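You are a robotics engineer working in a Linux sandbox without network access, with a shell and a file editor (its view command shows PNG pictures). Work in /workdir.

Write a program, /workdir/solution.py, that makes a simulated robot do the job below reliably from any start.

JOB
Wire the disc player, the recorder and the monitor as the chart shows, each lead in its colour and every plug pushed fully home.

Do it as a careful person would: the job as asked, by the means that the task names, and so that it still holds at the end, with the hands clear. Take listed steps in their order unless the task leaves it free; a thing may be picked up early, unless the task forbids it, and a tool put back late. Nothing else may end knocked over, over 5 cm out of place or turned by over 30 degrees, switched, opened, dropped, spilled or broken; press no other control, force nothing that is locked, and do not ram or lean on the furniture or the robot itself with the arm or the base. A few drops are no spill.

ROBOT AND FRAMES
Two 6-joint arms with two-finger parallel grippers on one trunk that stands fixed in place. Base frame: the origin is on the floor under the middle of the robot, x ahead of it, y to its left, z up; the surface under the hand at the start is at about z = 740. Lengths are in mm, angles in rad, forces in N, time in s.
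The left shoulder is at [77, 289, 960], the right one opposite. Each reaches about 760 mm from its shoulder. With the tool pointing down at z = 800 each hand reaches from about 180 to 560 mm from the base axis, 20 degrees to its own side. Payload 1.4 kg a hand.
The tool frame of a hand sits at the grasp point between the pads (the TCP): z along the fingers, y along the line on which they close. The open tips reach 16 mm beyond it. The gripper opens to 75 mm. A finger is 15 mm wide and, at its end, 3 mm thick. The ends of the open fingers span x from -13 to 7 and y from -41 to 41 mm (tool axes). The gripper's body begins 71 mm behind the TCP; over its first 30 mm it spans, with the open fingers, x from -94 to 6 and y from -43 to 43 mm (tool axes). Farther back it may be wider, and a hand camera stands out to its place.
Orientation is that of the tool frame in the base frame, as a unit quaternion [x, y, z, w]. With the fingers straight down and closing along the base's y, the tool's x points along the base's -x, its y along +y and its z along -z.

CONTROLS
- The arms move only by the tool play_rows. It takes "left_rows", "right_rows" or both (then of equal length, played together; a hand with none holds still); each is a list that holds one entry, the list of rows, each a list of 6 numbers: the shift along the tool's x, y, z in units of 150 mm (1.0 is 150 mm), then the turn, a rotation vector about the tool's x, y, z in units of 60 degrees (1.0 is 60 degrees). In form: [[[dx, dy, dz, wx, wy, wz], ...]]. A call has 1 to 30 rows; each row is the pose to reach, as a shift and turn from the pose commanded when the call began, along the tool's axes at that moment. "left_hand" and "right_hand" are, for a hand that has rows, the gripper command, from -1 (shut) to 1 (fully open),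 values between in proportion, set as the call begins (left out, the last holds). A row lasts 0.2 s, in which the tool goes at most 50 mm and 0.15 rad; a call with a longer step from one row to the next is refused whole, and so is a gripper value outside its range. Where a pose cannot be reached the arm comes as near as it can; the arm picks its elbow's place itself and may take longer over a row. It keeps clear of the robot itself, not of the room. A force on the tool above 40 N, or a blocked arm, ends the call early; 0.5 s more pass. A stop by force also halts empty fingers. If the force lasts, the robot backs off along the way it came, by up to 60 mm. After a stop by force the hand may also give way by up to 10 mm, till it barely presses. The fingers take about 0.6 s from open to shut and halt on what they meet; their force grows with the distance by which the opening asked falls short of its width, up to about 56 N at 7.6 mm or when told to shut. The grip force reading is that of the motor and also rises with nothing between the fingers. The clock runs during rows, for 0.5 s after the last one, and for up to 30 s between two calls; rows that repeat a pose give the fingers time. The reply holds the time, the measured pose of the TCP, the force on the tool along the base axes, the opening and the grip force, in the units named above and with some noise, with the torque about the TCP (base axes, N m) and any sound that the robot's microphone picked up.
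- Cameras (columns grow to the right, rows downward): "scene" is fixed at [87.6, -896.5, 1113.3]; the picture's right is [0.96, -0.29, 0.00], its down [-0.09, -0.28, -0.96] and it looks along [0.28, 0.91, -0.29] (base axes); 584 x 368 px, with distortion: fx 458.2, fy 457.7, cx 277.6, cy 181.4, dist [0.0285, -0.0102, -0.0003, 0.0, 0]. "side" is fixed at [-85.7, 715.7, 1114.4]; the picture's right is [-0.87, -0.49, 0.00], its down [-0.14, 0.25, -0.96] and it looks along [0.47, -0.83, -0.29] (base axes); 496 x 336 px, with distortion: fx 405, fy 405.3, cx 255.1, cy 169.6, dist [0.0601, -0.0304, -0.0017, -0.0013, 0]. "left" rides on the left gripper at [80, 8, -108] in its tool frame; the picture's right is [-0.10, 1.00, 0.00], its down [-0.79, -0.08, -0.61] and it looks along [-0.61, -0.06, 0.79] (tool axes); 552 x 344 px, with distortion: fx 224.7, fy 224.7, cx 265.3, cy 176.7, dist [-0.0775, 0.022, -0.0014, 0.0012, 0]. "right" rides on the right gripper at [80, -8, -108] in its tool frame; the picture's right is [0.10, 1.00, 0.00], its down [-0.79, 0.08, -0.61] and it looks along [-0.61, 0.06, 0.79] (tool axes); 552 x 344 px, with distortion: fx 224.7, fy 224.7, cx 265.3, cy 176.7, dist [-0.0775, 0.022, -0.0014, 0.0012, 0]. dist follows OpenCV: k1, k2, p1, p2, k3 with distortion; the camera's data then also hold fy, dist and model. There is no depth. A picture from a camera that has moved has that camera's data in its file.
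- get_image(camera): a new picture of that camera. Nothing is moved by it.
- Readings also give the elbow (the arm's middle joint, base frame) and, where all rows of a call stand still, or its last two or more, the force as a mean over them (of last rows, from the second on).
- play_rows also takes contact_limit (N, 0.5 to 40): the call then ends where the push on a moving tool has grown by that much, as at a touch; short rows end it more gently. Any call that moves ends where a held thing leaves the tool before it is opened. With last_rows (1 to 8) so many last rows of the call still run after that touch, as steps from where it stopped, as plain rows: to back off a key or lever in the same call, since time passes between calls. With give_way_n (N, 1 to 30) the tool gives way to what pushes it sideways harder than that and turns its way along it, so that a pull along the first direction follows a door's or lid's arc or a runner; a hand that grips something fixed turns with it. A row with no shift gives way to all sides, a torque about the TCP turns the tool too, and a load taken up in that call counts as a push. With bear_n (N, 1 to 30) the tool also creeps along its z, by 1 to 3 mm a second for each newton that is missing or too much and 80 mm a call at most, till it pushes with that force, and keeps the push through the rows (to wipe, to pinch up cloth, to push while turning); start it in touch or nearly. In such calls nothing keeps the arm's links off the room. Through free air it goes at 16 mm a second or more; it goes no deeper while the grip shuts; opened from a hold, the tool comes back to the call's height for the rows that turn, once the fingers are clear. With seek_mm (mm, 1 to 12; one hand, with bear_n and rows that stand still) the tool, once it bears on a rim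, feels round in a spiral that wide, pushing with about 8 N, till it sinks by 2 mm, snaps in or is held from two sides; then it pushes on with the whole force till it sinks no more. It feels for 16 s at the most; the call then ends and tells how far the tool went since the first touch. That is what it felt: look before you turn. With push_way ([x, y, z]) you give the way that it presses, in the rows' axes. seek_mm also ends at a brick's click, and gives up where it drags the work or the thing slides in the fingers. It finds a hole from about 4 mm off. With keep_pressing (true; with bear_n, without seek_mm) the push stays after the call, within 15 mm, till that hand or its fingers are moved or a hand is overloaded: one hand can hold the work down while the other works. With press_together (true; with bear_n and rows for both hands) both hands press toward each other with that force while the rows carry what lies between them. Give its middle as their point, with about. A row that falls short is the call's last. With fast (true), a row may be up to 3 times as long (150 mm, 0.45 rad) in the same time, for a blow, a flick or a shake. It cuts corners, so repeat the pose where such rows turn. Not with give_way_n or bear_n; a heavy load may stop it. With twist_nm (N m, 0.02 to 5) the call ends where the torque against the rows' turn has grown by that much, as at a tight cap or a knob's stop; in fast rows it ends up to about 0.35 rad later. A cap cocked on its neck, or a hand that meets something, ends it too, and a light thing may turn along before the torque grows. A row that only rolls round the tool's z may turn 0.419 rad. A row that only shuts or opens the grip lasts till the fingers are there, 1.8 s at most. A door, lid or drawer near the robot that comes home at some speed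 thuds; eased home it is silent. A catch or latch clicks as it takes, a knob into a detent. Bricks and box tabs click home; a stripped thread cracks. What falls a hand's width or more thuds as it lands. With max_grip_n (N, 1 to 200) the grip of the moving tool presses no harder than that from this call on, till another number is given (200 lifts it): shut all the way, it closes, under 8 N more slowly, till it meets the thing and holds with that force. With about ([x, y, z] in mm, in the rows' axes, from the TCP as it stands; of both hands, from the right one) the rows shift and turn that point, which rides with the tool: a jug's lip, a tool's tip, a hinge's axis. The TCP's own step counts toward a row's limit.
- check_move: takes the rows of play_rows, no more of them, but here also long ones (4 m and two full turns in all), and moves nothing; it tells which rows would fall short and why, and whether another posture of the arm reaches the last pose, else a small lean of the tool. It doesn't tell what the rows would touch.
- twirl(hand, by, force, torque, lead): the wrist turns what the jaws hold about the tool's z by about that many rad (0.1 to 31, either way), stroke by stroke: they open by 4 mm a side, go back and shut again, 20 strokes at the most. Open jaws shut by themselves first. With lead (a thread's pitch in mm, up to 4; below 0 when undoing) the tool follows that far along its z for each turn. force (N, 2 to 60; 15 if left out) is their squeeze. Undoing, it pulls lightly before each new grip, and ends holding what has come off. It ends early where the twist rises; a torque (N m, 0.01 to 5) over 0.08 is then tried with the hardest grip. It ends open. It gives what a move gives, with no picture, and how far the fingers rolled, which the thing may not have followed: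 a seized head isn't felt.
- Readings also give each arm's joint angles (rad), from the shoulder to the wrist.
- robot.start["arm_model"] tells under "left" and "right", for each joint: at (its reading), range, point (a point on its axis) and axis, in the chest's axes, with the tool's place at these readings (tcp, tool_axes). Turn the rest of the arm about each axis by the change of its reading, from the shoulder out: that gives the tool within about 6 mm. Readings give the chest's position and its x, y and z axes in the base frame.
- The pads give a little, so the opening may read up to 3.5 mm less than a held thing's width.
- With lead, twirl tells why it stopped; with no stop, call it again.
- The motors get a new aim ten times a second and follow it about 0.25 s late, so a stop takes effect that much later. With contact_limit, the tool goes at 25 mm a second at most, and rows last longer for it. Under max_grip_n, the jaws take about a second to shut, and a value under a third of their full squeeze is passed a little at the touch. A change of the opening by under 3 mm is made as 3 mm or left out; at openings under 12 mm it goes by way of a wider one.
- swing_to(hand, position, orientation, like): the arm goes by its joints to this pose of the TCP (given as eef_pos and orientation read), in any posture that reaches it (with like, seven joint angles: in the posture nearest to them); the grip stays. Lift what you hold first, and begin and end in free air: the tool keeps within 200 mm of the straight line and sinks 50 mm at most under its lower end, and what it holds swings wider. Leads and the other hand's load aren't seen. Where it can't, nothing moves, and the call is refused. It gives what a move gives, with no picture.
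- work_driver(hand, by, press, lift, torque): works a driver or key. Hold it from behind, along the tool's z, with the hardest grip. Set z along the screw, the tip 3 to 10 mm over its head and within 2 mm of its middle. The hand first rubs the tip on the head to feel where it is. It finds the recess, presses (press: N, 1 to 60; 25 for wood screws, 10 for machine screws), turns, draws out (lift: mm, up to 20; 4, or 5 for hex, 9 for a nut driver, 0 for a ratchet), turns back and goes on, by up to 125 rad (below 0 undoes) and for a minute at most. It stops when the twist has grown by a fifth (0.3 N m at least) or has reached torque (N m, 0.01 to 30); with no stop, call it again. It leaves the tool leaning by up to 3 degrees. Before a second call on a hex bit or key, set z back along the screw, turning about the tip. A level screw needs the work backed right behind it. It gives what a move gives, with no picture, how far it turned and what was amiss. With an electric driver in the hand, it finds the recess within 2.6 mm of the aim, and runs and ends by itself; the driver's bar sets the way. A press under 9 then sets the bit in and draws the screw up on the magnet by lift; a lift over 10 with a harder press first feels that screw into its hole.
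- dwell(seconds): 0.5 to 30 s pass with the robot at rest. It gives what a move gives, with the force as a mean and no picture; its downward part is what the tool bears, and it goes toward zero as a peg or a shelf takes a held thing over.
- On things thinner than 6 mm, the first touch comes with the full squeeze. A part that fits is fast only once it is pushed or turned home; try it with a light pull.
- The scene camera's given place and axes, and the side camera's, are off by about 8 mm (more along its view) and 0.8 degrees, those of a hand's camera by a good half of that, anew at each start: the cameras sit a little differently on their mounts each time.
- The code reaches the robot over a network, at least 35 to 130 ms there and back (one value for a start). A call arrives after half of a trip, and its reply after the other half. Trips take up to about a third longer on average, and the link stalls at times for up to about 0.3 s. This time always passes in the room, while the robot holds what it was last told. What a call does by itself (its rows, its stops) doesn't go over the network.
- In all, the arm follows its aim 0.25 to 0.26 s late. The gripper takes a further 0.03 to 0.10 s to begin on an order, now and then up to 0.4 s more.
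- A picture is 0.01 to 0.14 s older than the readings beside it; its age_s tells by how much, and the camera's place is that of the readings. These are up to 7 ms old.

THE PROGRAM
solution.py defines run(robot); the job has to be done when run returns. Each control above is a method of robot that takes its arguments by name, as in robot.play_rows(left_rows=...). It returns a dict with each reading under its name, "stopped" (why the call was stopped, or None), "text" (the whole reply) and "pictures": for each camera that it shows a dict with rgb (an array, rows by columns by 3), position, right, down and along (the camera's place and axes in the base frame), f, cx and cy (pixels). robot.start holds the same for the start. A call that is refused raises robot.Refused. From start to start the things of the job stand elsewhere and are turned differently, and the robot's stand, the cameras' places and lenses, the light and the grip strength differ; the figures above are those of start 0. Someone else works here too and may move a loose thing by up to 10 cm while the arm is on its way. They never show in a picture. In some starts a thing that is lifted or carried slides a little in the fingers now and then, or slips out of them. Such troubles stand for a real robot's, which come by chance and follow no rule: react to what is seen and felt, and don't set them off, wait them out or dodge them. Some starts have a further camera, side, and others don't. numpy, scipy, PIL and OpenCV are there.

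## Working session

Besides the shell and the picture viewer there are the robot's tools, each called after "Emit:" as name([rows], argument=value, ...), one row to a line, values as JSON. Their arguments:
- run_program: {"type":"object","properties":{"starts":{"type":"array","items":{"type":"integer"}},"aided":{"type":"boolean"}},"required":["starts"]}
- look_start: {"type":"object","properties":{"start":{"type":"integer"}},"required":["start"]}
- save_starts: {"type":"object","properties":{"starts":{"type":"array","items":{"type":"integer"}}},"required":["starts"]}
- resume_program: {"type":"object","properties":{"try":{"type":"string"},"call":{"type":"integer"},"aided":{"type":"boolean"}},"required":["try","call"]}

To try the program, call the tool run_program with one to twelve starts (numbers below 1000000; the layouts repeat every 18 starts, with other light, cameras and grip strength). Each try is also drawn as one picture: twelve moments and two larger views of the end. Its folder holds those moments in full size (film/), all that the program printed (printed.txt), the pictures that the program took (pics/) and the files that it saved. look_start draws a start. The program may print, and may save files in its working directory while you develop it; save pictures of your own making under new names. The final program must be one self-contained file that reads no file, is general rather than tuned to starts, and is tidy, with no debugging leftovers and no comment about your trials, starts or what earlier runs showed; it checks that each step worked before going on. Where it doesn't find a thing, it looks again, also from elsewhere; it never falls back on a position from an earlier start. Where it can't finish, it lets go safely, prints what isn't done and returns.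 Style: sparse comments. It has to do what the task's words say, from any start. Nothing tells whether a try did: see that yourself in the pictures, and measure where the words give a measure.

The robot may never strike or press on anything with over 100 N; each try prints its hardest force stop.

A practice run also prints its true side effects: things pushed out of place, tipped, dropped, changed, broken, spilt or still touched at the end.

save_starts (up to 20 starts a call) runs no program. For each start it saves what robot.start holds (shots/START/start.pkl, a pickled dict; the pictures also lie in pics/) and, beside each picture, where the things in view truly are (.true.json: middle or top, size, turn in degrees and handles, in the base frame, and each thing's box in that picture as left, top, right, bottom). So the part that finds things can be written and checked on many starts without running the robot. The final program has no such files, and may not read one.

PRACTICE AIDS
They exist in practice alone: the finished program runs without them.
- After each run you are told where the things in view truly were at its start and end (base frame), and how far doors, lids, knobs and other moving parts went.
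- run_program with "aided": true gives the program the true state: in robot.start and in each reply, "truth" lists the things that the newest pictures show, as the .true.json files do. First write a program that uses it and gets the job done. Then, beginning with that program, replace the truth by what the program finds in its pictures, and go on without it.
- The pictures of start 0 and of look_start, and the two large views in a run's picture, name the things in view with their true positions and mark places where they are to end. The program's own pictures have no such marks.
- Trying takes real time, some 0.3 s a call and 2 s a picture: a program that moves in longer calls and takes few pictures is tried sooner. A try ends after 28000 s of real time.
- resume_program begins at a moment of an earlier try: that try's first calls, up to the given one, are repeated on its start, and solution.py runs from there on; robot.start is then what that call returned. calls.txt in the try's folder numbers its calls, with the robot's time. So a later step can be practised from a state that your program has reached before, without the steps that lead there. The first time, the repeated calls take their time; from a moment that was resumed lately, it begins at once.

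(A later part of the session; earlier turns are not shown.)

```bash
cd /workdir && sed -n 860,1290p solution.py
```

```text
        yaws = yaw + bends[:, None, None] + bends[::3, None] * np.arange(5) * .6
        arcs = spot - 5 * np.cumsum(np.stack([np.cos(yaws), np.sin(yaws), 0 * yaws], -1), -2)
        seen = plug.view.sample(arcs.reshape(-1, 5, 3) - UP * 4, ridge)[0].reshape(yaws.shape)
        score = (seen @ [.3, .25, .2, .15, .1]).max(1) - .5 * bends ** 2
        if score.max() < .35:
            break
        yaw += bends[score.argmax()]
        spot = spot - 5 * ahead(yaw)
        found.append(Plug(plug.colour, spot, yaw))
    return found


def trace_from(socket, way, plug):
    """The cable behind a lying plug, followed all the way from the socket that holds its other end; [] if unclear."""
    view, bends = plug.view, np.linspace(-.45, .45, 13)
    ridge = cv2.morphologyEx(strength(view.rgb, plug.colour), cv2.MORPH_TOPHAT, np.ones((11, 11)))
    own = view.maps[plug.colour] * view.free
    others = np.max([view.maps[colour] for colour in COLOURS if colour != plug.colour], 0)
    ridge = np.clip((ridge / max(np.median(np.r_[ridge[(own > .7) & (ridge > 5)], 30]), 10) - .2) / .55, 0, 1)
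    hanging = np.max([ridge * (1 - others) * view.free, .8 * own, .5 - .5 * view.free], 0).astype(np.float32)
    lying = np.maximum(hanging, .5 * others)
    paths, scores = np.r_[socket - 41 * way, np.arctan2(-way[1], -way[0])][None, None], np.zeros(1)
    best, found = -4., []
    for k in range(1, 75):
        yaws = paths[:, -1:, 3] + bends
        step = 5 * np.stack([np.cos(yaws), np.sin(yaws), 0 * yaws], -1)
        X = paths[:, -1:, :3] + step
        X[..., 2] = socket[2] - np.interp(k, (0, 6, 22), (0, 7, 42))
        seen = np.mean([view.sample(X - step * t, lying if k > 18 else hanging)[0] for t in (0, .5)], 0)
        bent = paths[:, -1:, 3] - paths[:, -min(k, 2), 3:]
        total = (scores[:, None] + seen - .8 - 4 * bends ** 2 - 4 * (bends - bent) ** 2).ravel()
        ends = np.dstack([X, yaws]).reshape(-1, 4)
        gaps = np.linalg.norm(ends[:, :2] - plug.centre[:2], axis=1)
        order = np.argsort(.3 * np.maximum(gaps - 4.5 * (74 - k), 0) - total)
        keep = order[np.sort(np.unique((ends[order] / [2.5, 2.5, 1, .2]).round(), axis=0, return_index=True)[1])[:300]]
        paths, scores = np.hstack([paths[keep // len(bends)], ends[keep, None]]), total[keep]
        final = scores - .3 * gaps[keep] - 1.5 * np.sin(paths[:, -1, 3] - plug.yaw) ** 2
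        if k > 61 and final.max() > best:
            best, found = final.max(), paths[final.argmax(), -7::-1]
    return [Plug(plug.colour, spot[:3] + UP * 3.5, spot[3]) for spot in found]


def covered(plug, other):
    """From 0 to 1: how clearly the other's cable breaks the colour of this one where they cross."""
    def path(end):
        return [Plug(end.colour, centre, end.yaw) for centre in end.points(np.arange(10, -27, -5))] + end.cable

    def gap(end, spots, k):
        X = np.hstack([spot.points(np.arange(2., -3, -1)[None], np.arange(-2, 2.1, .5)[:, None], -2.) for spot in spots])
        rgb = end.view.sample(X)[0][:, max(5 * k - 25, 0):5 * k + 30]
        change = np.linalg.norm(np.log((rgb + 20) / (np.median(rgb[3:6], (0, 1)) + 20)), axis=-1).min(0)
        return change[max(len(change) // 2 - 12, 0):][:25].max()

    if plug.view is None or other.view is None or plug.colour == other.colour:
        return 0.
    a, b, best = path(plug), path(other), 0.
    apart = np.linalg.norm(np.array([s.centre for s in a])[:, None] - [s.centre for s in b], axis=-1)
    while apart.min() < 6:
        i, j = np.unravel_index(apart.argmin(), apart.shape)
        best = max(best, (gap(plug, a, i) - gap(other, b, j) - .2) / .3)
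        apart[max(i - 4, 0):i + 5] = 99
    return min(best, 1.)


def crowding(plug, points):
    """From 0 to 1: how surely one of the points lies where the fingertips would grip."""
    along, left = (abs((points - plug.centre) @ ahead(plug.yaw + a)) for a in (0, np.pi / 2))
    return np.clip((20 - np.maximum(along + 5, left).min(initial=99)) / 5, 0, 1)


def within(loop, point):
    """From 0 to 1: how surely the point lies within the loop."""
    return np.clip(.5 + cv2.pointPolygonTest(loop[:, :2].astype(np.float32), point[:2].tolist(), True) / 50, 0, 1)


def trail(plug, spot, shift):
    """Where a spot on the cable and its plug come to lie when the spot is drawn along the table."""
    first = rod = plug.centre - spot.centre
    for _ in range(10):
        rod = unit(rod - shift / 10) * np.linalg.norm(first)
    swing = np.arctan2(np.cross(first, rod)[2], first @ rod)
    return (Plug(plug.colour, spot.centre + shift, spot.yaw + swing),
            Plug(plug.colour, spot.centre + shift + rod, plug.yaw + swing))


def free_shifts(view, world, plug, obstacles):
    """Ways from the plug to where shut fingers come down clear of cables and these points, the best first."""
    steps = np.arange(-60, 61, 2.)
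    along, across = np.meshgrid(steps, steps)
    shifts = along[..., None] * ahead(plug.yaw) + across[..., None] * ahead(plug.yaw + np.pi / 2)
    busy = np.zeros(along.shape)
    for height in np.arange(8, 46, 3):
        X = plug.centre + shifts + UP * height
        behind = view.p + (X - view.p) * (view.p[2] - plug.centre[2]) / (view.p[2] - X[..., 2:])
        s, t = ((behind - plug.centre) @ ahead(plug.yaw + a) for a in (0, np.pi / 2))
        table, free = view.sample(X, view.maps['table'])
        own = (abs(t) < 10 + .2 * np.maximum(-s - 25, 0)) & (s < 37)
        busy = np.maximum(busy, (1 - table) * (free > .99) * ~own * (world.clearance(behind) > 8))
    busy = busy > .65
    for point in obstacles:
        busy |= np.linalg.norm((plug.centre + shifts - point)[..., :2], axis=-1) < 5
    gap = 2 * np.minimum(cv2.distanceTransform(np.uint8(~busy), cv2.DIST_L2, 3), 50)
    cost = (np.hypot(along, across) + .3 * along + 12 * np.maximum(12 - gap, 0)
            + 5 * np.maximum(min(world.clearance(plug.centre), 40) - world.clearance(plug.centre + shifts), 0))
    return shifts.reshape(-1, 3)[cost.ravel().argsort()]


def tip_error(view, mount, tip, axis):
    """How far the tip of a held plug lies from where it is believed, across the line of sight; None if unclear."""
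    sight = unit(tip - mount[0])
    up = unit(axis - sight * (axis @ sight))
    s = np.arange(-14, 12, .25)
    X = tip + s[:, None, None] * up + np.linspace(-3, 3, 7)[:, None] * np.cross(up, sight)
    table = cv2.remap(view.maps['table'], view.pixels(X, mount).astype(np.float32), None, cv2.INTER_LINEAR).mean(1)
    edges = np.array([table[k:k + 10].mean() - table[k - 16:k].mean() for k in range(16, len(s) - 10)])
    return (s[edges.argmax() + 16], up) if edges.max() > .55 else None


# ---------------------------------------------------------------- the job

# The chart on the recorder: each lead's colour, and its two sockets by panel and label.
CHART = [('red', (0, 'RIGHT OUT'), (1, 'RIGHT IN')),
         ('white', (1, 'AUDIO OUT'), (2, 'AUDIO IN')),
         ('white', (0, 'LEFT OUT'), (1, 'LEFT IN')),
         ('yellow', (0, 'VIDEO OUT'), (1, 'VIDEO IN')),
         ('black', (1, 'ANT OUT'), (2, 'ANT IN')),
         ('yellow', (1, 'VIDEO OUT'), (2, 'VIDEO IN'))]
CABLE = 325.
PITCH = np.radians(28)
OPEN = 24.
GRIP = np.array([.85, 0, 11.45])  # a held plug's centre in the tool frame
AXIS, LEFT, NORMAL = tool_axes(0, PITCH)  # ahead, left and up of a held plug
FREE = {'yellow': 6.5, 'white': 6.5, 'red': 6.5, 'black': 2.}  # how deep a straight plug goes in with a light push
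NARROW = [.02 * k for k in (-1, -2, -3, -4, -5, -4, -3, -2, -1, 0, 1, 2, 1, 0)]  # tilts that rock a plug
WIDE = [.03 * k for k in (-1, -2, -3, -4, -5, -6, -7, -8, -7, -6, -5, -4, -3, -2, -1, 0, 1, 2, 3, 2, 1, 0)]
BACK = [-.02, -.04, -.06, -.08, -.08, -.08]
GRIPS = [(0, PITCH), (0, 0), (np.pi, PITCH), (np.pi, 0)]  # the hand's heading from the plug's, and its pitch


class Failed(Exception):
    pass


class Tangled(Failed):
    """The plug cannot be taken from where it lies."""


class Lead:
    def __init__(self, colour, *sockets):
        self.colour, self.sockets = colour, sockets
        self.open = list(sockets)
        self.plugs, self.misses, self.laid, self.unsure = [], [], [], []
        self.looks = 0


class Job:
    def __init__(self, robot):
        self.robot, self.world = robot, World()
        self.arms = [Arm(robot, side) for side in ('left', 'right')]
        self.leads = [Lead(*link) for link in CHART]
        self.stands = [10., 17., 21.]  # the central push that each device takes without sliding, N
        for arm, other in zip(self.arms, self.arms[::-1]):
            view = View(robot.start['pictures'][arm.side])
            arm.mount, _ = fit_mount([(view, arm.width)], arm.told_mount(view, *arm.home))
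            arm.other = other

    # ------------------------------------------------------------ seeing and moving

    def look(self, arm, **options):
        reply = self.robot.get_image(camera=arm.side)
        arm.snapped |= 'snap' in reply['text']
        view = View(reply['pictures'][arm.side])
        p, R = arm.told_mount(view, *arm.chain(arm.q)[:2])
        R = view.R @ R.T
        arm.arrive(arm.solve(view.p - R @ p, R, arm.q))
        view.free = finger_mask(view, arm.mount, arm.width)
        self.world.observe(arm, view, **options)
        view.maps = colour_maps(view)
        return view

    def joints(self, arm, p, R, q=None):
        return arm.solve(p, R, arm.q if q is None else q, lambda q: self.world.tool(arm, q))

    def move(self, arm, poses, opening=None, step=36., **options):
        """Go straight through the true poses, slowing down at the end."""
        poses = [self.world.tool(arm)] + poses
        turns = [turn_of(a[1].T @ b[1]) for a, b in zip(poses, poses[1:])]
        ends = np.cumsum([0] + [max(np.linalg.norm(b[0] - a[0]), 330 * np.linalg.norm(w), 1e-3)
                                for a, b, w in zip(poses, poses[1:], turns)])
        path, q, s = [], arm.q, 0.
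        while s < ends[-1]:
            k = np.searchsorted(ends, s, 'right') - 1
            s = min(s + np.clip(.65 * (ends[-1] - s), 2.5, step), ends[k + 1])
            t = (s - ends[k]) / (ends[k + 1] - ends[k])
            q = self.joints(arm, poses[k][0] + t * (poses[k + 1][0] - poses[k][0]), poses[k][1] @ turn(turns[k] * t), q)
            path.append(q)
        return arm.follow(path, int(step < 10), opening, **options)

    def route(self, arm, p, R, height):
        """Poses that lead up, across in front of the devices, and down to the pose."""
        if arm.other.sign * (self.world.tool(arm.other)[0][1] - p[1]) < 330:
            self.park(arm.other)
        p0, R0 = self.world.tool(arm)
        p, z = np.array(p, float), self.world.table + height
        a, b = p0 + UP * max(z - p0[2], 0), p + UP * max(z - p[2], 0)
        start, end = (np.array([np.arctan2(-M[0, 1], M[1, 1]), np.arcsin(-M[2, 0])]) for M in (R0, R))
        poses = [(a, R0)]
        n = int(max(np.linalg.norm(b - a) / 40, abs(end - start).max() / .5)) + 1
        for t in np.arange(1, n) / n:
            spot, (yaw, pitch) = a + (b - a) * t, start + (end - start) * t
            if all(self.world.known):
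                room = 60 + 50 * (1 - pitch / PITCH)
                spot[0] -= max(room - self.world.clearance(spot + np.outer([-45, 0, 45], [0, 1, 0])).min(), 0)
            poses.append((spot, tool_axes(yaw, pitch)))
        return poses + [(b, R), (p, R)]

    def travel(self, arm, p, R, opening=None, height=110.):
        done = self.move(arm, self.route(arm, p, R, height), opening, rest=2)
        if not done and np.linalg.norm(self.world.tool(arm)[0] - p) > 60 or arm.strain() > 45:
            self.relax(arm)
            raise Tangled('the %s hand was held back' % arm.side)

    def park(self, arm):
        if abs(self.world.tool(arm)[0] - [290, 400 * arm.sign, 930]).max() > 40:
            self.travel(arm, [290, 400 * arm.sign, 930], tool_axes(0, 0), 0)

    def scan(self, x, y):
        """A picture from above of the table about this point."""
        arm, spot = self.arms[int(y < 0)], np.array([x - 60, np.clip(y, -480, 480), 920])
        spot[0] -= max(115 - self.world.clearance(spot + np.outer([-60, 0, 60], [0, 1, 0])).min(), 0)
        spot[0] = np.clip(spot[0], 300, 420)
        self.travel(arm, spot, tool_axes(0, 0), 0)
        view = self.look(arm, doubt=1.5)
        for d in range(3):
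            if self.world.missing(view, d):
                self.world.recover(arm, view, d)
        return view

    # ------------------------------------------------------------ finding the devices and the leads

    def survey(self):
        """Find the three panels, and with them the errors of both arms."""
        for back, aside, up in ((0, 0, 0), (-30, 70, -20), (20, -60, 20)):
            for arm in self.arms:
                for (x, y, z), yaw, pitch, opening in (((320, 40, 870), 0, 25, 75), ((330, 230, 860), 10, 25, 0),
                                                       ((310, 400, 900), 0, 12, 75)):
                    self.travel(arm, [x - back, (y + aside) * arm.sign, z + up],
                                tool_axes(*np.radians([yaw * arm.sign, pitch])), opening)
                    self.look(arm, search=True)
            if all(self.world.known) and all(map(self.world.calibrated, self.arms)):
                return
        raise Failed('a device was not found')

    def find_leads(self):
        found = []
        for x, ys in ((0, (-400, -250, -90, 90, 250, 400)), (480, (330, 170, 10, -170, -330))):
            for y in ys:
                found += lying_plugs(self.scan(x, y), self.world, COLOURS)
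            found = merged(found)
            if all(sum(p.colour == c and p.worth > .5 for p in found) >= 2 * sum(c == link[0] for link in CHART)
                   for c in COLOURS):
                break
        for colour in COLOURS:
            leads = sorted((lead for lead in self.leads if lead.colour == colour), key=lambda lead: lead.sockets[0][0])
            plugs = [p for p in found if p.colour == colour][:6]
            plugs += [Plug(colour, self.front_of(lead)) for lead in leads for _ in lead.sockets]
            pairs = min(pairings(plugs, len(leads)), key=lambda pairs: sum(unlike_ends(*pair) for pair in pairs))
            for lead, pair in zip(leads, sorted(pairs, key=lambda pair: -max(pair, key=lambda p: p.worth).centre[1])):
                lead.plugs = pair
                for plug in pair:
                    plug.cable = trace(plug)

    def front_of(self, lead):
        middle = np.mean([self.world.socket(*socket)[0] for socket in lead.sockets], 0)
        return np.array([middle[0] - 130, middle[1], self.world.table + RADIUS])

    def loop(self, lead):
        """Roughly where the lead hangs once both its plugs are in."""
        (a, way_a), (b, way_b) = (self.world.socket(*socket) for socket in lead.sockets)
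        legs = [spot - np.outer((0, 10, 20, 30), way) for spot, way in ((a, way_a), (b, way_b))]
        a, b, t = a - 40 * way_a, b - 40 * way_b, np.linspace(0, 1, 50)[:, None]
        for k in range(20, 260, 4):
            X = (1 - t) ** 2 * (a * (1 + 2 * t) - 3 * t * k * way_a) + t ** 2 * (b * (3 - 2 * t) - 3 * (1 - t) * k * way_b)
            if np.linalg.norm(np.diff(X, axis=0), axis=1).sum() > CABLE:
                break
        return np.vstack([legs[0], X, legs[1][::-1]])

    def loops(self):
        return [self.loop(lead) for lead in self.leads if not lead.open]

    def points(self, leads):
        """Where these leads hang or lie."""
        return np.vstack([np.empty((0, 3))] + [self.loop(lead) for lead in leads if not lead.open]
                         + [spot.centre for lead in leads for plug in lead.plugs for spot in plug.cable]
                         + [plug.points(np.arange(-20, 30, 10)) for lead in leads for plug in lead.plugs])

    def others(self, lead):
        return self.points([other for other in self.leads if other is not lead])

    def next_lead(self, leads):
        """The lead to begin with, so that none has a cable beside its plugs or over it when its turn comes."""
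        def harm(a, b):
            gaps = np.array([np.linalg.norm((loops[a] - p.centre)[:, :2], axis=1).min() for p in b.plugs])
            middle, way = np.mean([p.centre for p in a.plugs], 0), unit(sum(ahead(p.yaw) for p in a.plugs))
            in_bight = any(-170 < (p.centre - middle) @ way < 0 and abs((p.centre - middle) @ np.cross(UP, way)) < 48
                           for p in b.plugs)
            inside = np.array([within(loops[a], p.centre) for p in sorted(b.plugs, key=lambda p: -p.centre[1])])
            spanned = np.array([within(loops[a], spot) for spot in loops[b][[2, -3]]])
            wraps = len(inside) == 2 and abs(inside - (spanned > .5)).sum() * (.7 * inside.max() - .4 * inside.min())
            return (np.clip((34 - gaps) / 16, 0, 1).sum() + wraps
                    + 1.5 * sum(crowding(p, self.points([b])) for p in a.plugs)
                    + max(3 * under[a, b], 2.5 * in_bight * (1 - under[b, a])))

        pairs = list(itertools.permutations(leads, 2))
        loops = {lead: self.loop(lead) for lead in leads}
        under = {(a, b): max((covered(p, q) for p in a.plugs for q in b.plugs), default=0) for a, b in pairs}
        cost = {(a, b): harm(a, b) if a.plugs else 0 for a, b in pairs}
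        order = min(itertools.permutations(leads),
                    key=lambda order: round(sum(cost[pair] for pair in itertools.combinations(order, 2)), 1))
        return order[0]

    def assign(self, lead, colour, found):
        """Update the loose plugs of a colour from those found. Tells whether all of this lead's are among them."""
        old = [(other, p) for other in self.leads if other.colour == colour for p in other.plugs]
        cost = np.array([[70. if other is lead else 120.] * (len(found) + len(old)) for other, _ in old], ndmin=2)
        for (i, (other, was)), (j, now) in itertools.product(enumerate(old), enumerate(found)):
            gap = np.linalg.norm(was.centre - now.centre)
            cost[i, j] = (min(.2 * gap, 35) if other is lead else gap) + 20 / (1 + 2 * now.worth)
            cost[i, j] += sum(max(np.linalg.norm(now.centre - s) - CABLE - 30, 0) for s in self.fixed(other))
        picks = linear_sum_assignment(cost)[1]
        if any(other is lead and j >= len(found) for (other, _), j in zip(old, picks)):
            return False
        for (_, plug), j in zip(old, picks):
            if j < len(found):
                plug.become(found[j])
        return True

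    def fixed(self, lead):
        return [self.world.socket(*socket)[0] for socket in lead.sockets if socket not in lead.open]

    def loose_plugs(self, view):
        """The plugs that a picture shows; those in line with a plug that is in, or with its cable, count less."""
        found = lying_plugs(view, self.world, {lead.colour for lead in self.leads if lead.plugs})
        for plug in found:
            leads = [lead for lead in self.leads if lead.colour == plug.colour]
            X = np.vstack([np.empty((0, 3))] + [self.loop(lead) for lead in leads if not lead.open]
                          + [spot - 25 * ahead(0) for lead in leads for spot in self.fixed(lead)])
            X[:, 2] -= np.interp(self.world.clearance(X), (50, 130), (0, 40))
            gap = np.linalg.norm(np.cross(X - view.p, unit(plug.centre - view.p)), axis=1).min(initial=99)
            plug.worth *= np.clip(gap / 35, .1, 1)
        return found

    def refind(self, lead):
        """Look again for the lead's loose plugs, and note where the others lie now."""
        x, y = np.mean([p.centre for p in lead.plugs], 0)[:2]
        for spot in self.fixed(lead):
            y = np.clip(y, spot[1] - 150, spot[1] + 150)
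        lead.looks += 1
        y += 35 * (lead.looks % 3 - 1) * (lead.looks > 2)
        found = []
        for dx, dy, least in ((0, 0, .3), (60, 100, .3), (60, -100, .3), (-60, 240, .2), (-60, -240, .12)):
            found = merged(found + self.loose_plugs(self.scan(x + dx, y + dy)))
            own = [p for p in found if p.colour == lead.colour and p.worth > least]
            if self.assign(lead, lead.colour, own):
                break
        else:
            if not self.assign(lead, lead.colour, own * 2):  # one plug may hide the other
                raise Failed('a %s plug was not found' % lead.colour)
        for colour in {p.colour for p in found} - {lead.colour}:
            self.assign(None, colour, [p for p in found if p.colour == colour and p.worth > .3])
        for socket in set(lead.sockets) - set(lead.open):
            lead.plugs[0].join(*self.world.socket(*socket))

    # ------------------------------------------------------------ taking and carrying a plug

    def grasp_pose(self, plug, grip, lift=0., shift=0.):
        R = tool_axes(plug.yaw + grip[0], grip[1])
        return np.r_[plug.centre[:2], self.world.table + RADIUS + lift] + shift - R @ GRIP, R

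    def clear(self, p, R):
        """Whether the hand stays off the devices, and the open fingers off the plugs that are in."""
        X = p + HAND @ R.T
        if (self.world.clearance(X) < np.where(X[:, 2] > self.world.table + 92, -20, 8)).any():
            return False
        sockets = [self.world.socket(*s) for lead in self.leads for s in lead.sockets if s not in lead.open]
        x, y, z = ((np.reshape([spot - way * s for spot, way in sockets for s in (5, 15, 25, 35)], (-1, 3)) - p) @ R).T
        front = np.interp(-z, -FINGER_FRONT[:, 2], FINGER_FRONT[:, 0])
        thick = np.interp(-z, -FINGER_BACK[:, 2], FINGER_BACK[:, 1])
        return not ((front - 4 < x) & (x < 14) & (abs(y) < OPEN / 2 + thick + 3) & (z < 15)).any()

    def reach(self, arm, p, R):
        return arm.reaches(p, R, lambda q: self.world.tool(arm, q)) - .07

    def can_grip(self, arm, spot, grip, spare=0.):
        pose = self.grasp_pose(spot, grip)
        return self.clear(*pose) and self.reach(arm, *pose) > -spare

    def locate(self, arm, plug, reach):
        """Correct the plug's place from a near picture. Gives the picture, and how far off the plug was."""
        view = self.look(arm)
        seen = lying_plugs(view, self.world, [plug.colour], plug.centre, reach, plug.yaw)
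        best = max(seen, key=lambda p: p.worth - .15 * (np.linalg.norm(p.centre - plug.centre) > 8), default=None)
        if best is None or best.worth < .1 + .15 * (np.linalg.norm(best.centre - plug.centre) > 8):
            return view, None
        gap = np.linalg.norm(best.centre - plug.centre)
        plug.centre, plug.yaw = best.centre, best.yaw
        return view, gap

    def reach_for(self, arm, lead, plug, grip):
        """Bring the open fingers just above the plug, with other cables swept aside."""
        self.travel(arm, *self.grasp_pose(plug, grip, 60), 0)
        above, gap = self.locate(arm, plug, 25)
        if gap is None or not self.can_grip(arm, plug, grip, .05):
            raise Failed('a %s plug had moved' % plug.colour)
        loops = np.vstack([np.empty((0, 3))] + self.loops())
        shift = next((shift for shift in free_shifts(above, self.world, plug, loops[self.world.clearance(loops) < 75])
                      if all(self.clear(*self.grasp_pose(plug, grip, 16, shift * t)) for t in (.3, .6, 1))), None)
        if shift is None:
            raise Tangled('there was no room above a %s plug' % plug.colour)
        self.move(arm, [self.grasp_pose(plug, grip, lift, shift) for lift in (52, 16)])
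        if np.linalg.norm(shift) > 3:
            self.move(arm, [self.grasp_pose(plug, grip, 16)], step=8, learn=False)
        if np.linalg.norm(self.world.tool(arm)[0] - self.grasp_pose(plug, grip, 16)[0]) > 10:
            raise Tangled('a cable hung over a %s plug' % plug.colour)
        arm.send([arm.order] * 2, OPEN)
        near, gap = self.locate(arm, plug, 18)
        if gap and gap > 8:
            raise Failed('a %s plug had moved' % plug.colour)
        # Deep shadow looks like black cable, so black counts only where that lead is known to pass.
        black = self.points([other for other in self.leads if other.colour == 'black' != plug.colour])
        colours = COLOURS[:3 + (np.linalg.norm((black - plug.centre)[:, :2], axis=1).min(initial=99) < 25)]
```

```bash
cd /workdir && sed -n 1290,1700p solution.py
```

```text
        colours = COLOURS[:3 + (np.linalg.norm((black - plug.centre)[:, :2], axis=1).min(initial=99) < 25)]
        if fouling(plug, (above, near), colours) > 25 + 15 * len(lead.misses):
            raise Tangled('a cable lay beside a %s plug' % plug.colour)

    def pinch(self, arm, spot, grip, least, most):
        """Grip with the fingertips on the table. Gives the spot in the tool frame."""
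        self.move(arm, [self.grasp_pose(spot, grip, lift) for lift in (11, -2.5)], step=6, learn=False)
        p, R = self.world.tool(arm)
        if p[2] - self.grasp_pose(spot, grip)[0][2] > 4.5:
            raise Tangled('the fingers did not get down beside a %s lead' % spot.colour)
        arm.send([arm.q] * 4, 0)
        if not least < arm.width < most:
            raise Failed('a %s lead was missed' % spot.colour)
        return (spot.centre - p) @ R

    def haul(self, arm, poses, stage=30., **options):
        """Take what is held through the poses in short stages, so that a cable that has caught is not pulled on."""
        part, width = [], arm.width
        for pose in poses:
            part.append(pose)
            if pose is poses[-1] or np.linalg.norm(pose[0] - self.world.tool(arm)[0]) > stage:
                self.move(arm, part, rest=1 + (pose is poses[-1]), **options)
                part = []
                if arm.width < .6 * width:
                    raise Failed('a lead slipped out')
                if np.linalg.norm(self.world.tool(arm)[0] - pose[0]) > 16:
                    raise Tangled('a cable caught')

    def carry(self, arm, p, R):
        self.haul(arm, self.route(arm, p, R, 85.))

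    def put_down(self, arm, plug, grip):
        self.travel(arm, *self.grasp_pose(plug, grip, 10), height=85.)
        self.move(arm, [self.grasp_pose(plug, grip, -1)], step=5, learn=False)

    def let_go(self, arm):
        """Open and rise, till the fingers shut on nothing."""
        for opening in (OPEN, 36, 36):
            arm.send([arm.q] * 3, opening)
            p, R = self.world.tool(arm)
            self.move(arm, [(p + UP * 20 - R @ AXIS * 3, R), (p + UP * 45 - R @ AXIS * 25, R)])
            arm.send([arm.order] * 2, 0)
            if arm.width < .5:
                break

    # ------------------------------------------------------------ plugging in

    def socket_pose(self, socket, tip, depth, lift=0., nod=0., swing=0.):
        """The pose that sets the pin's tip so deep in the socket."""
        spot, way = self.world.socket(*socket)
        R = tool_axes(self.world.place(socket[0])[2] + swing, PITCH - nod)
        return spot + way * depth + UP * lift - R @ tip, R

    def felt(self, arm, socket, tip, push=np.zeros(3)):
        """The pin's tip from the socket, as the arm bends under this push: depth, left, up."""
        q = arm.q - BENDING * (push @ arm.jacobian(arm.q, tip)[:3])
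        (p, R), (spot, way) = self.world.tool(arm, q), self.world.socket(*socket)
        return np.array([way, np.cross(UP, way), UP]) @ (p + R @ tip - spot)

    def sight_panel(self, arm, d, **options):
        """A picture that is sure to show where panel d stands."""
        view = self.look(arm, **options)
        return sum(mark[0] == d for mark in view.marks) >= 2 or self.world.recover(arm, view, d)

    def check_grip(self, arm, socket, colour, tip):
        """Carry the plug before its socket, dip it against the table's blue and see where its tip is."""
        for depth, lift in ((-75, 25), (-110, 40)):
            self.carry(arm, *self.socket_pose(socket, tip, depth, lift, PITCH - .1))
            view = self.look(arm)
            if self.world.missing(view, socket[0]):
                self.sight_panel(arm, socket[0], doubt=2)
            seen = tip_error(view, arm.mount, tip, AXIS)
            if seen and abs(seen[0] - TIP_SHOWS[colour]) < 5:
                error = seen[0] - TIP_SHOWS[colour]
                rise = error * (.25 if error > 0 else .7)  # a tip that shows high has mostly slid ahead
                return tip + NORMAL * rise + AXIS * (error - rise * (seen[1] @ NORMAL)) / (seen[1] @ AXIS)
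        raise Failed('a %s plug sat askew in the fingers' % colour)

    def approach(self, arm, socket, tip):
        """Bring the pin near the socket, guided by the panel's print."""
        self.move(arm, [self.socket_pose(socket, tip, -32, 15), self.socket_pose(socket, tip, -25)], step=25)
        if not self.sight_panel(arm, socket[0]):
            self.move(arm, [self.socket_pose(socket, tip, -90, 35)], rest=2)
            if not self.sight_panel(arm, socket[0]):
                raise Failed('the %s was lost from sight' % PANELS[socket[0]].name.lower())
            self.move(arm, [self.socket_pose(socket, tip, -32, 15), self.socket_pose(socket, tip, -25)], step=25)
            self.look(arm)
        self.move(arm, [self.socket_pose(socket, tip, -12)], step=8)
        self.look(arm)

    def creep(self, arm, socket, tip, *depths):
        arm.creep([self.joints(arm, *self.socket_pose(socket, tip, depth)) for depth in depths])

    def line_up(self, arm, socket, tip):
        """Bring the pin just before the hole."""
        for depths in ((-7,), (-17, -12, -7), (-20, -12, -7)):
            self.move(arm, [self.socket_pose(socket, tip, depth) for depth in depths], step=8)
            for depth in (-5.5, -4.2, -3):
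                if np.linalg.norm(self.felt(arm, socket, tip)[1:]) > .7:
                    self.creep(arm, socket, tip, depth)
            miss = np.linalg.norm(self.felt(arm, socket, tip)[1:])
            if miss < 1.3:
                return
        if miss > 5:
            raise Tangled('a cable caught')

    def press(self, arm, socket, tip, force, depth=None, down=0., nods=None):
        """Push along the socket, and down, which keeps the device from sliding. With nods, the plug is rocked."""
        way = self.world.socket(*socket)[1]
        push = (way * force - UP * down) / 1000
        depth = self.felt(arm, socket, tip, push)[0] if depth is None else depth
        depth += np.copysign(4, force)
        orders = []
        for k, nod in enumerate(nods or (0, 0)):
            q = self.joints(arm, *self.socket_pose(socket, tip, depth, 0, nod, .03 * (-1) ** k * bool(nods)))
            torque = arm.jacobian(q, tip - AXIS * 5)[:3].T @ push
            orders.append(q + torque * (1 / STIFFNESS + BENDING))
        if not nods:
            orders += arm.lead(q, self.joints(arm, *self.socket_pose(socket, tip, depth + np.copysign(10, force)), q) - q)
        done = arm.send(orders)
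        felt = self.felt(arm, socket, tip, push * done)
        return felt, done

    def relax(self, arm):
        arm.send([(arm.q + arm.order) / 2, arm.q, arm.q])

    def enter(self, arm, socket, tip):
        """Set the pin into the socket's mouth. Gives how deep it sits, and whether it is in or on the panel."""
        self.creep(arm, socket, tip, *np.linspace(self.felt(arm, socket, tip)[0], 2, 5)[1:])
        first, last = (self.press(arm, socket, tip, force)[0] for force in (3, 7))
        if arm.snapped or (2.5 < last[0] - first[0] and 4 < last[0] < 16 and abs(last[1:]).max() < 4):
            return last[0], True
        self.move(arm, [self.socket_pose(socket, tip, last[0] + 7, -6)], step=4, learn=False)
        return last[0], self.felt(arm, socket, tip)[2] > -4.5 and abs(last[1:]).max() < 7 and arm.width > 8

    def seat(self, arm, socket, tip, depth, due):
        """Rock the plug under a growing push till it snaps home. It should slide freely to the depth due."""
        d, panel = socket[0], PANELS[socket[0]]
        start = self.world.socket(*socket)[0]
        share = 1 - .8 * abs(panel.sockets[socket[1]][0] - np.mean(panel.span)) / np.ptp(panel.span)
        for force in (9, 11, 13, 15, 17, 19, 21, 23, 25):
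            wide = force in (15, 21) or (force == 11 and depth < due)
            down = max(force - share * self.stands[d], 0)
            if not arm.snapped:
                felt, done = self.press(arm, socket, tip, force, depth, down, WIDE if wide else NARROW)
            if arm.snapped:  # end leaning back, as fingers on the panel's top edge would lever the plug out a little
                self.press(arm, socket, tip, force, depth, down, BACK)
                break
            if not done or felt[0] > max(depth, due + 3) + 6 or abs(felt[1]) > 5:
                self.relax(arm)
                self.world.loosen(d, 8)
                before = self.world.socket(*socket)[0]
                seen = self.sight_panel(arm, d, doubt=2)
                now = self.world.socket(*socket)[0]
                if not seen or np.linalg.norm(now - before) > 4:
                    self.stands[d] = max(min(self.stands[d], force / share) - 3, 4)
                if not seen or np.linalg.norm(now - start) > 25:
                    break
                felt = self.felt(arm, socket, tip)
            if arm.width < 8 or abs(felt[1:]).max() > 9:
                break
            depth = felt[0]
        self.relax(arm)
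        self.world.loosen(d, 3)
        return arm.snapped

    def draw_out(self, arm, socket, tip):
        """Pull lightly. Tells whether the plug came free."""
        depth = self.felt(arm, socket, tip)[0]
        for force in (-1, -3, -5, -7):
            if self.press(arm, socket, tip, force, depth, nods=NARROW[::2])[0][0] < min(depth, 0) - 6:
                break
        self.relax(arm)
        return self.felt(arm, socket, tip)[0] < min(depth, 0) - 3

    def plug_in(self, arm, socket, colour, centre):
        """Tells whether the plug was heard to snap home; if not, it has stuck on the way."""
        for offsets in (((0, 0), (0, 2.2), (1.7, 0), (-1.7, 0)), ((0, 0), (0, -2.2), (0, 4.4))):
            tip = self.check_grip(arm, socket, colour, centre + AXIS * TIP[colour])
            for left, up in offsets:
                aim = tip - LEFT * left - NORMAL * up
                self.approach(arm, socket, aim)
                self.line_up(arm, socket, aim)
                arm.snapped = False
                depth, inside = self.enter(arm, socket, aim)
                if inside and (self.seat(arm, socket, aim, depth, FREE[colour]) or not self.draw_out(arm, socket, aim)):
                    return arm.snapped
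                self.move(arm, [self.socket_pose(socket, tip, -30)], step=15)
                if arm.width < 8:
                    raise Failed('a %s plug slipped out' % colour)
                if inside or abs(depth) > 9:
                    break
                sight = unit(tip - arm.mount[0])
                tip = tip - sight * depth / (sight @ AXIS)  # the camera cannot tell this error
        raise Failed('a %s plug would not go in' % colour)

    def push_home(self, arm, lead, socket):
        """Take a fresh hold of a plug that is part way in, and push it home."""
        tip, depth = GRIP + AXIS * TIP[lead.colour], FREE[lead.colour] + 2
        self.travel(arm, *self.socket_pose(socket, tip, depth - 15, 40), OPEN)
        self.sight_panel(arm, socket[0])
        self.move(arm, [self.socket_pose(socket, tip, depth - 4, 18), self.socket_pose(socket, tip, depth)], step=8)
        arm.send([arm.q] * 4, 0)
        arm.snapped = False
        if 8 < arm.width < 13:
            self.seat(arm, socket, tip, self.felt(arm, socket, tip)[0], 0)
        if arm.snapped:
            lead.unsure.remove(socket)

    # ------------------------------------------------------------ the whole

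    @contextlib.contextmanager
    def tolerate(self, words):
        try:
            yield
        except (Failed, self.robot.Refused) as why:
            print(words, why)

    def trouble(self, lead, spot, others):
        """The cost of gripping here, from what lies near and what has failed here before."""
        return 450 * crowding(spot, others) + 800 * sum(np.linalg.norm(spot.centre - at) < 14 for at in lead.misses)

    def inserting_arms(self, socket):
        return [arm for arm in self.arms if self.reach(arm, *self.socket_pose(socket, GRIP + AXIS * 31, 12)) > 0]

    def holds(self, spot):
        """The arms and grips that can take hold here."""
        arms = sorted(self.arms, key=lambda arm: -arm.sign * spot.centre[1])
        return [(arm, grip) for arm in arms for grip in GRIPS if self.can_grip(arm, spot, grip)]

    def relay(self, lead, plug, socket):
        """The best way to lay a plug anew: the spot to grip, the arm, the grip, the spot's new place and the plug's."""
        loops, arms = self.loops(), self.inserting_arms(socket)
        others = np.vstack([self.others(lead)] + [p.points(np.arange(-40, 30, 10)) for p in lead.plugs if p is not plug]
                           + [spot - np.outer(range(0, 100, 10), ahead(0)) for spot in self.fixed(lead)]
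                           + [spot.centre for spot in plug.cable[38:]])
        moves = []
        for spot in [plug] + plug.cable[3:26:2]:
            if spot is plug:
                ends = [[Plug(plug.colour, self.front_of(lead) + [dx, dy, 0], np.copysign(yaw, plug.yaw))] * 2
                        for dx, dy, yaw in itertools.product((30, 0, -30), range(-300, 301, 30), (0, .7, 1.4))]
            else:
                ends = [trail(plug, spot, -length * ahead(spot.yaw + bend))
                        for length in (45, 80, 115) for bend in np.arange(-3, 4) * .45]
            holds = self.holds(spot)
            cost = self.trouble(lead, spot, others) + 1.5 * np.linalg.norm(spot.centre - plug.centre)
            cost += 350 * clutter(spot, plug.view)
            for place, result in ends * bool(holds):
                extra = (np.linalg.norm(place.centre - spot.centre) * .6 + self.trouble(lead, result, others)
                         + 250 * sum(np.linalg.norm(result.centre - at) < 50 for at in lead.laid)
                         - 4 * np.linalg.norm((others - result.centre)[:, :2], axis=1).min(initial=40)
                         + sum(10 * max(np.linalg.norm(p.centre - s) - 220, 0)
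                               for s in self.fixed(lead) for p in (place, result))
                         + sum(400 * (within(loop, spot.centre) - within(loop, place.centre)) ** 2
                               + 150 * within(loop, result.centre) for loop in loops))
                moves.append((cost + extra, spot, holds, place, result))
        best = np.inf, None
        for cost, spot, holds, place, result in sorted(moves, key=lambda move: move[0]):
            if cost > best[0]:
                break
            hold = next((hold for hold in holds if self.can_grip(hold[0], place, hold[1])), None)
            if hold and self.clear(*self.grasp_pose(place, hold[1], shift=(spot.centre - place.centre) / 2)):
                if not any(self.can_grip(arm, result, GRIPS[0]) for arm in arms):
                    cost += 350 if self.clear(*self.grasp_pose(result, GRIPS[0])) else 900
                sprung = Plug(plug.colour, result.centre, plug.yaw)  # a bent cable may turn the plug back
                if lead.laid and not any(self.can_grip(arm, sprung, GRIPS[0]) for arm in arms):
                    cost += 200
                best = min(best, (cost, (spot, *hold, place, result)), key=lambda b: b[0])
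        return best[1]

    def choose(self, lead):
        """The lead's next step, as a method and its arguments; None if no hand can get at it."""
        others, options = self.others(lead), []
        for plug, socket in itertools.product(lead.plugs, lead.open):
            cost, spot = 0., self.world.socket(*socket)[0]
            for mate in (p for p in lead.plugs if p is not plug):
                side = 1 if socket == lead.sockets[0] else -1
                beyond = side * (spot[1] - mate.centre[1])
                cost += np.linalg.norm(mate.centre - spot) + 900 * (side * (plug.centre[1] - mate.centre[1]) < 0)
                cost += 600 * (beyond < 45) + 400 * (-110 < beyond < 45 and self.world.clearance(mate.centre) < 100)
            options.append((cost + 1500 + 400 * len(lead.laid), plug, socket, None))
            for arm in self.inserting_arms(socket):
                if self.can_grip(arm, plug, GRIPS[0]):
                    options.append((cost + self.trouble(lead, plug, others) - .05 * arm.sign * spot[1], plug, socket, arm))
        for _, plug, socket, arm in sorted(options, key=lambda option: option[0]):
            if arm:
                return self.connect, plug, plug, arm, GRIPS[0], socket
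            relay = self.relay(lead, plug, socket)
            if relay:
                return self.lay_anew, plug, *relay
        return None

    def next_step(self, lead):
        for _ in range(3):
            self.refind(lead)
            choice = self.choose(lead)
            if choice:
                return choice
        raise Failed('a %s plug lies out of reach' % lead.colour)

    def take(self, lead, plug, arm, grip):
        """Lift a plug off the table. Gives its centre in the tool frame."""
        self.reach_for(arm, lead, plug, grip)
        centre = self.pinch(arm, plug, grip, 8, 13)
        p, R = self.world.tool(arm)
        self.haul(arm, [(p + UP * 25 - ahead(plug.yaw) * 12, R)])
        return centre

    def connect(self, lead, plug, spot, arm, grip, socket):
        centre = self.take(lead, spot, arm, grip)
        if not self.plug_in(arm, socket, lead.colour, GRIP + AXIS * (AXIS @ (centre - GRIP))):
            lead.unsure.append(socket)
        lead.open.remove(socket)
        lead.plugs.remove(plug)
        lead.laid = []

    def lay_anew(self, lead, plug, spot, arm, grip, place, result):
        """Carry the plug to a better place, or draw it there by its cable, keeping low so as to tie no knot."""
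        if spot is plug:
            self.take(lead, plug, arm, grip)
            self.carry(arm, *self.grasp_pose(place, grip, 40))
            self.put_down(arm, place, grip)
        else:
            self.travel(arm, *self.grasp_pose(spot, grip, 16), 0)
            arm.send([arm.order] * 2, OPEN)
            self.pinch(arm, spot, grip, .5, 5)
            shift = place.centre - spot.centre
            self.haul(arm, [self.grasp_pose(trail(plug, spot, shift * t)[0], grip, lift)
                            for t, lift in ((.1, 7), (.4, 7), (.7, 7), (1, 2))], 20., step=12, learn=False)
        plug.centre = result.centre
        lead.laid.append(result.centre)

    def attempt(self, lead, step, plug, spot, arm, grip, *goal):
        try:
            step(lead, plug, spot, arm, grip, *goal)
        except (Failed, self.robot.Refused) as why:
            print('Trying again:', why)
            lead.misses += [spot.centre] * (1 + isinstance(why, Tangled))
            if 8 < arm.width < 20 and self.world.tool(arm)[0][2] > self.world.table + 30:
                self.put_down(arm, spot, grip)
            for d in range(3):
                self.world.loosen(d, 3)
        finally:
            self.let_go(arm)

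    def wire(self, lead):
        for _ in range(8):
            if lead.open:
                choice = self.next_step(lead)
                self.attempt(lead, *choice)
                self.make_sure(lead)

    def make_sure(self, lead):
        """Push again on the plugs that were not heard to snap home."""
        for socket in list(lead.unsure):
            arm = max(self.arms, key=lambda arm: self.reach(arm, *self.socket_pose(socket, GRIP + AXIS * 31, 12)))
            try:
                self.push_home(arm, lead, socket)
            finally:
                self.let_go(arm)

    def inspect(self):
        """Reopen any socket that is seen to be empty."""
        for y in (-280, -120, 40, 200, 360):
            empty = [mark[:2] for mark in self.scan(0, y).marks if mark[2] == 0 and mark[4] > .82]
            for lead in self.leads:
                for d, label in lead.sockets:
                    if (d, PANELS[d].sockets[label][0]) in empty and (d, label) not in lead.open:
                        lead.open.append((d, label))
                        lead.unsure = [socket for socket in lead.unsure if socket != (d, label)]
                        lead.plugs.append(Plug(lead.colour, self.front_of(lead)))

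    def work(self):
        self.survey()
        self.find_leads()
        for _ in range(6):
            waiting = [lead for lead in self.leads if lead.open or lead.unsure]
            while waiting:
                lead = self.next_lead(waiting)
                waiting.remove(lead)
                with self.tolerate('Put off:'):
                    self.make_sure(lead)
                    self.wire(lead)
            with self.tolerate('Not inspected:'):
                self.inspect()
            if not any(lead.open or lead.unsure for lead in self.leads):
                break

    def finish(self):
        for lead in self.leads:
            for d, label in lead.open:
                print('Not done: no %s plug in %s of the %s' % (lead.colour, label, PANELS[d].name.lower()))
            for d, label in lead.unsure:
                print('Not done: the plug in %s of the %s may not be home' % (label, PANELS[d].name.lower()))
        for arm in self.arms:
            with self.tolerate('Not parked:'):
                self.park(arm)


def run(robot):
    job = Job(robot)
    try:
        with job.tolerate('Stopped:'):
            job.work()
    finally:
        job.finish()
```

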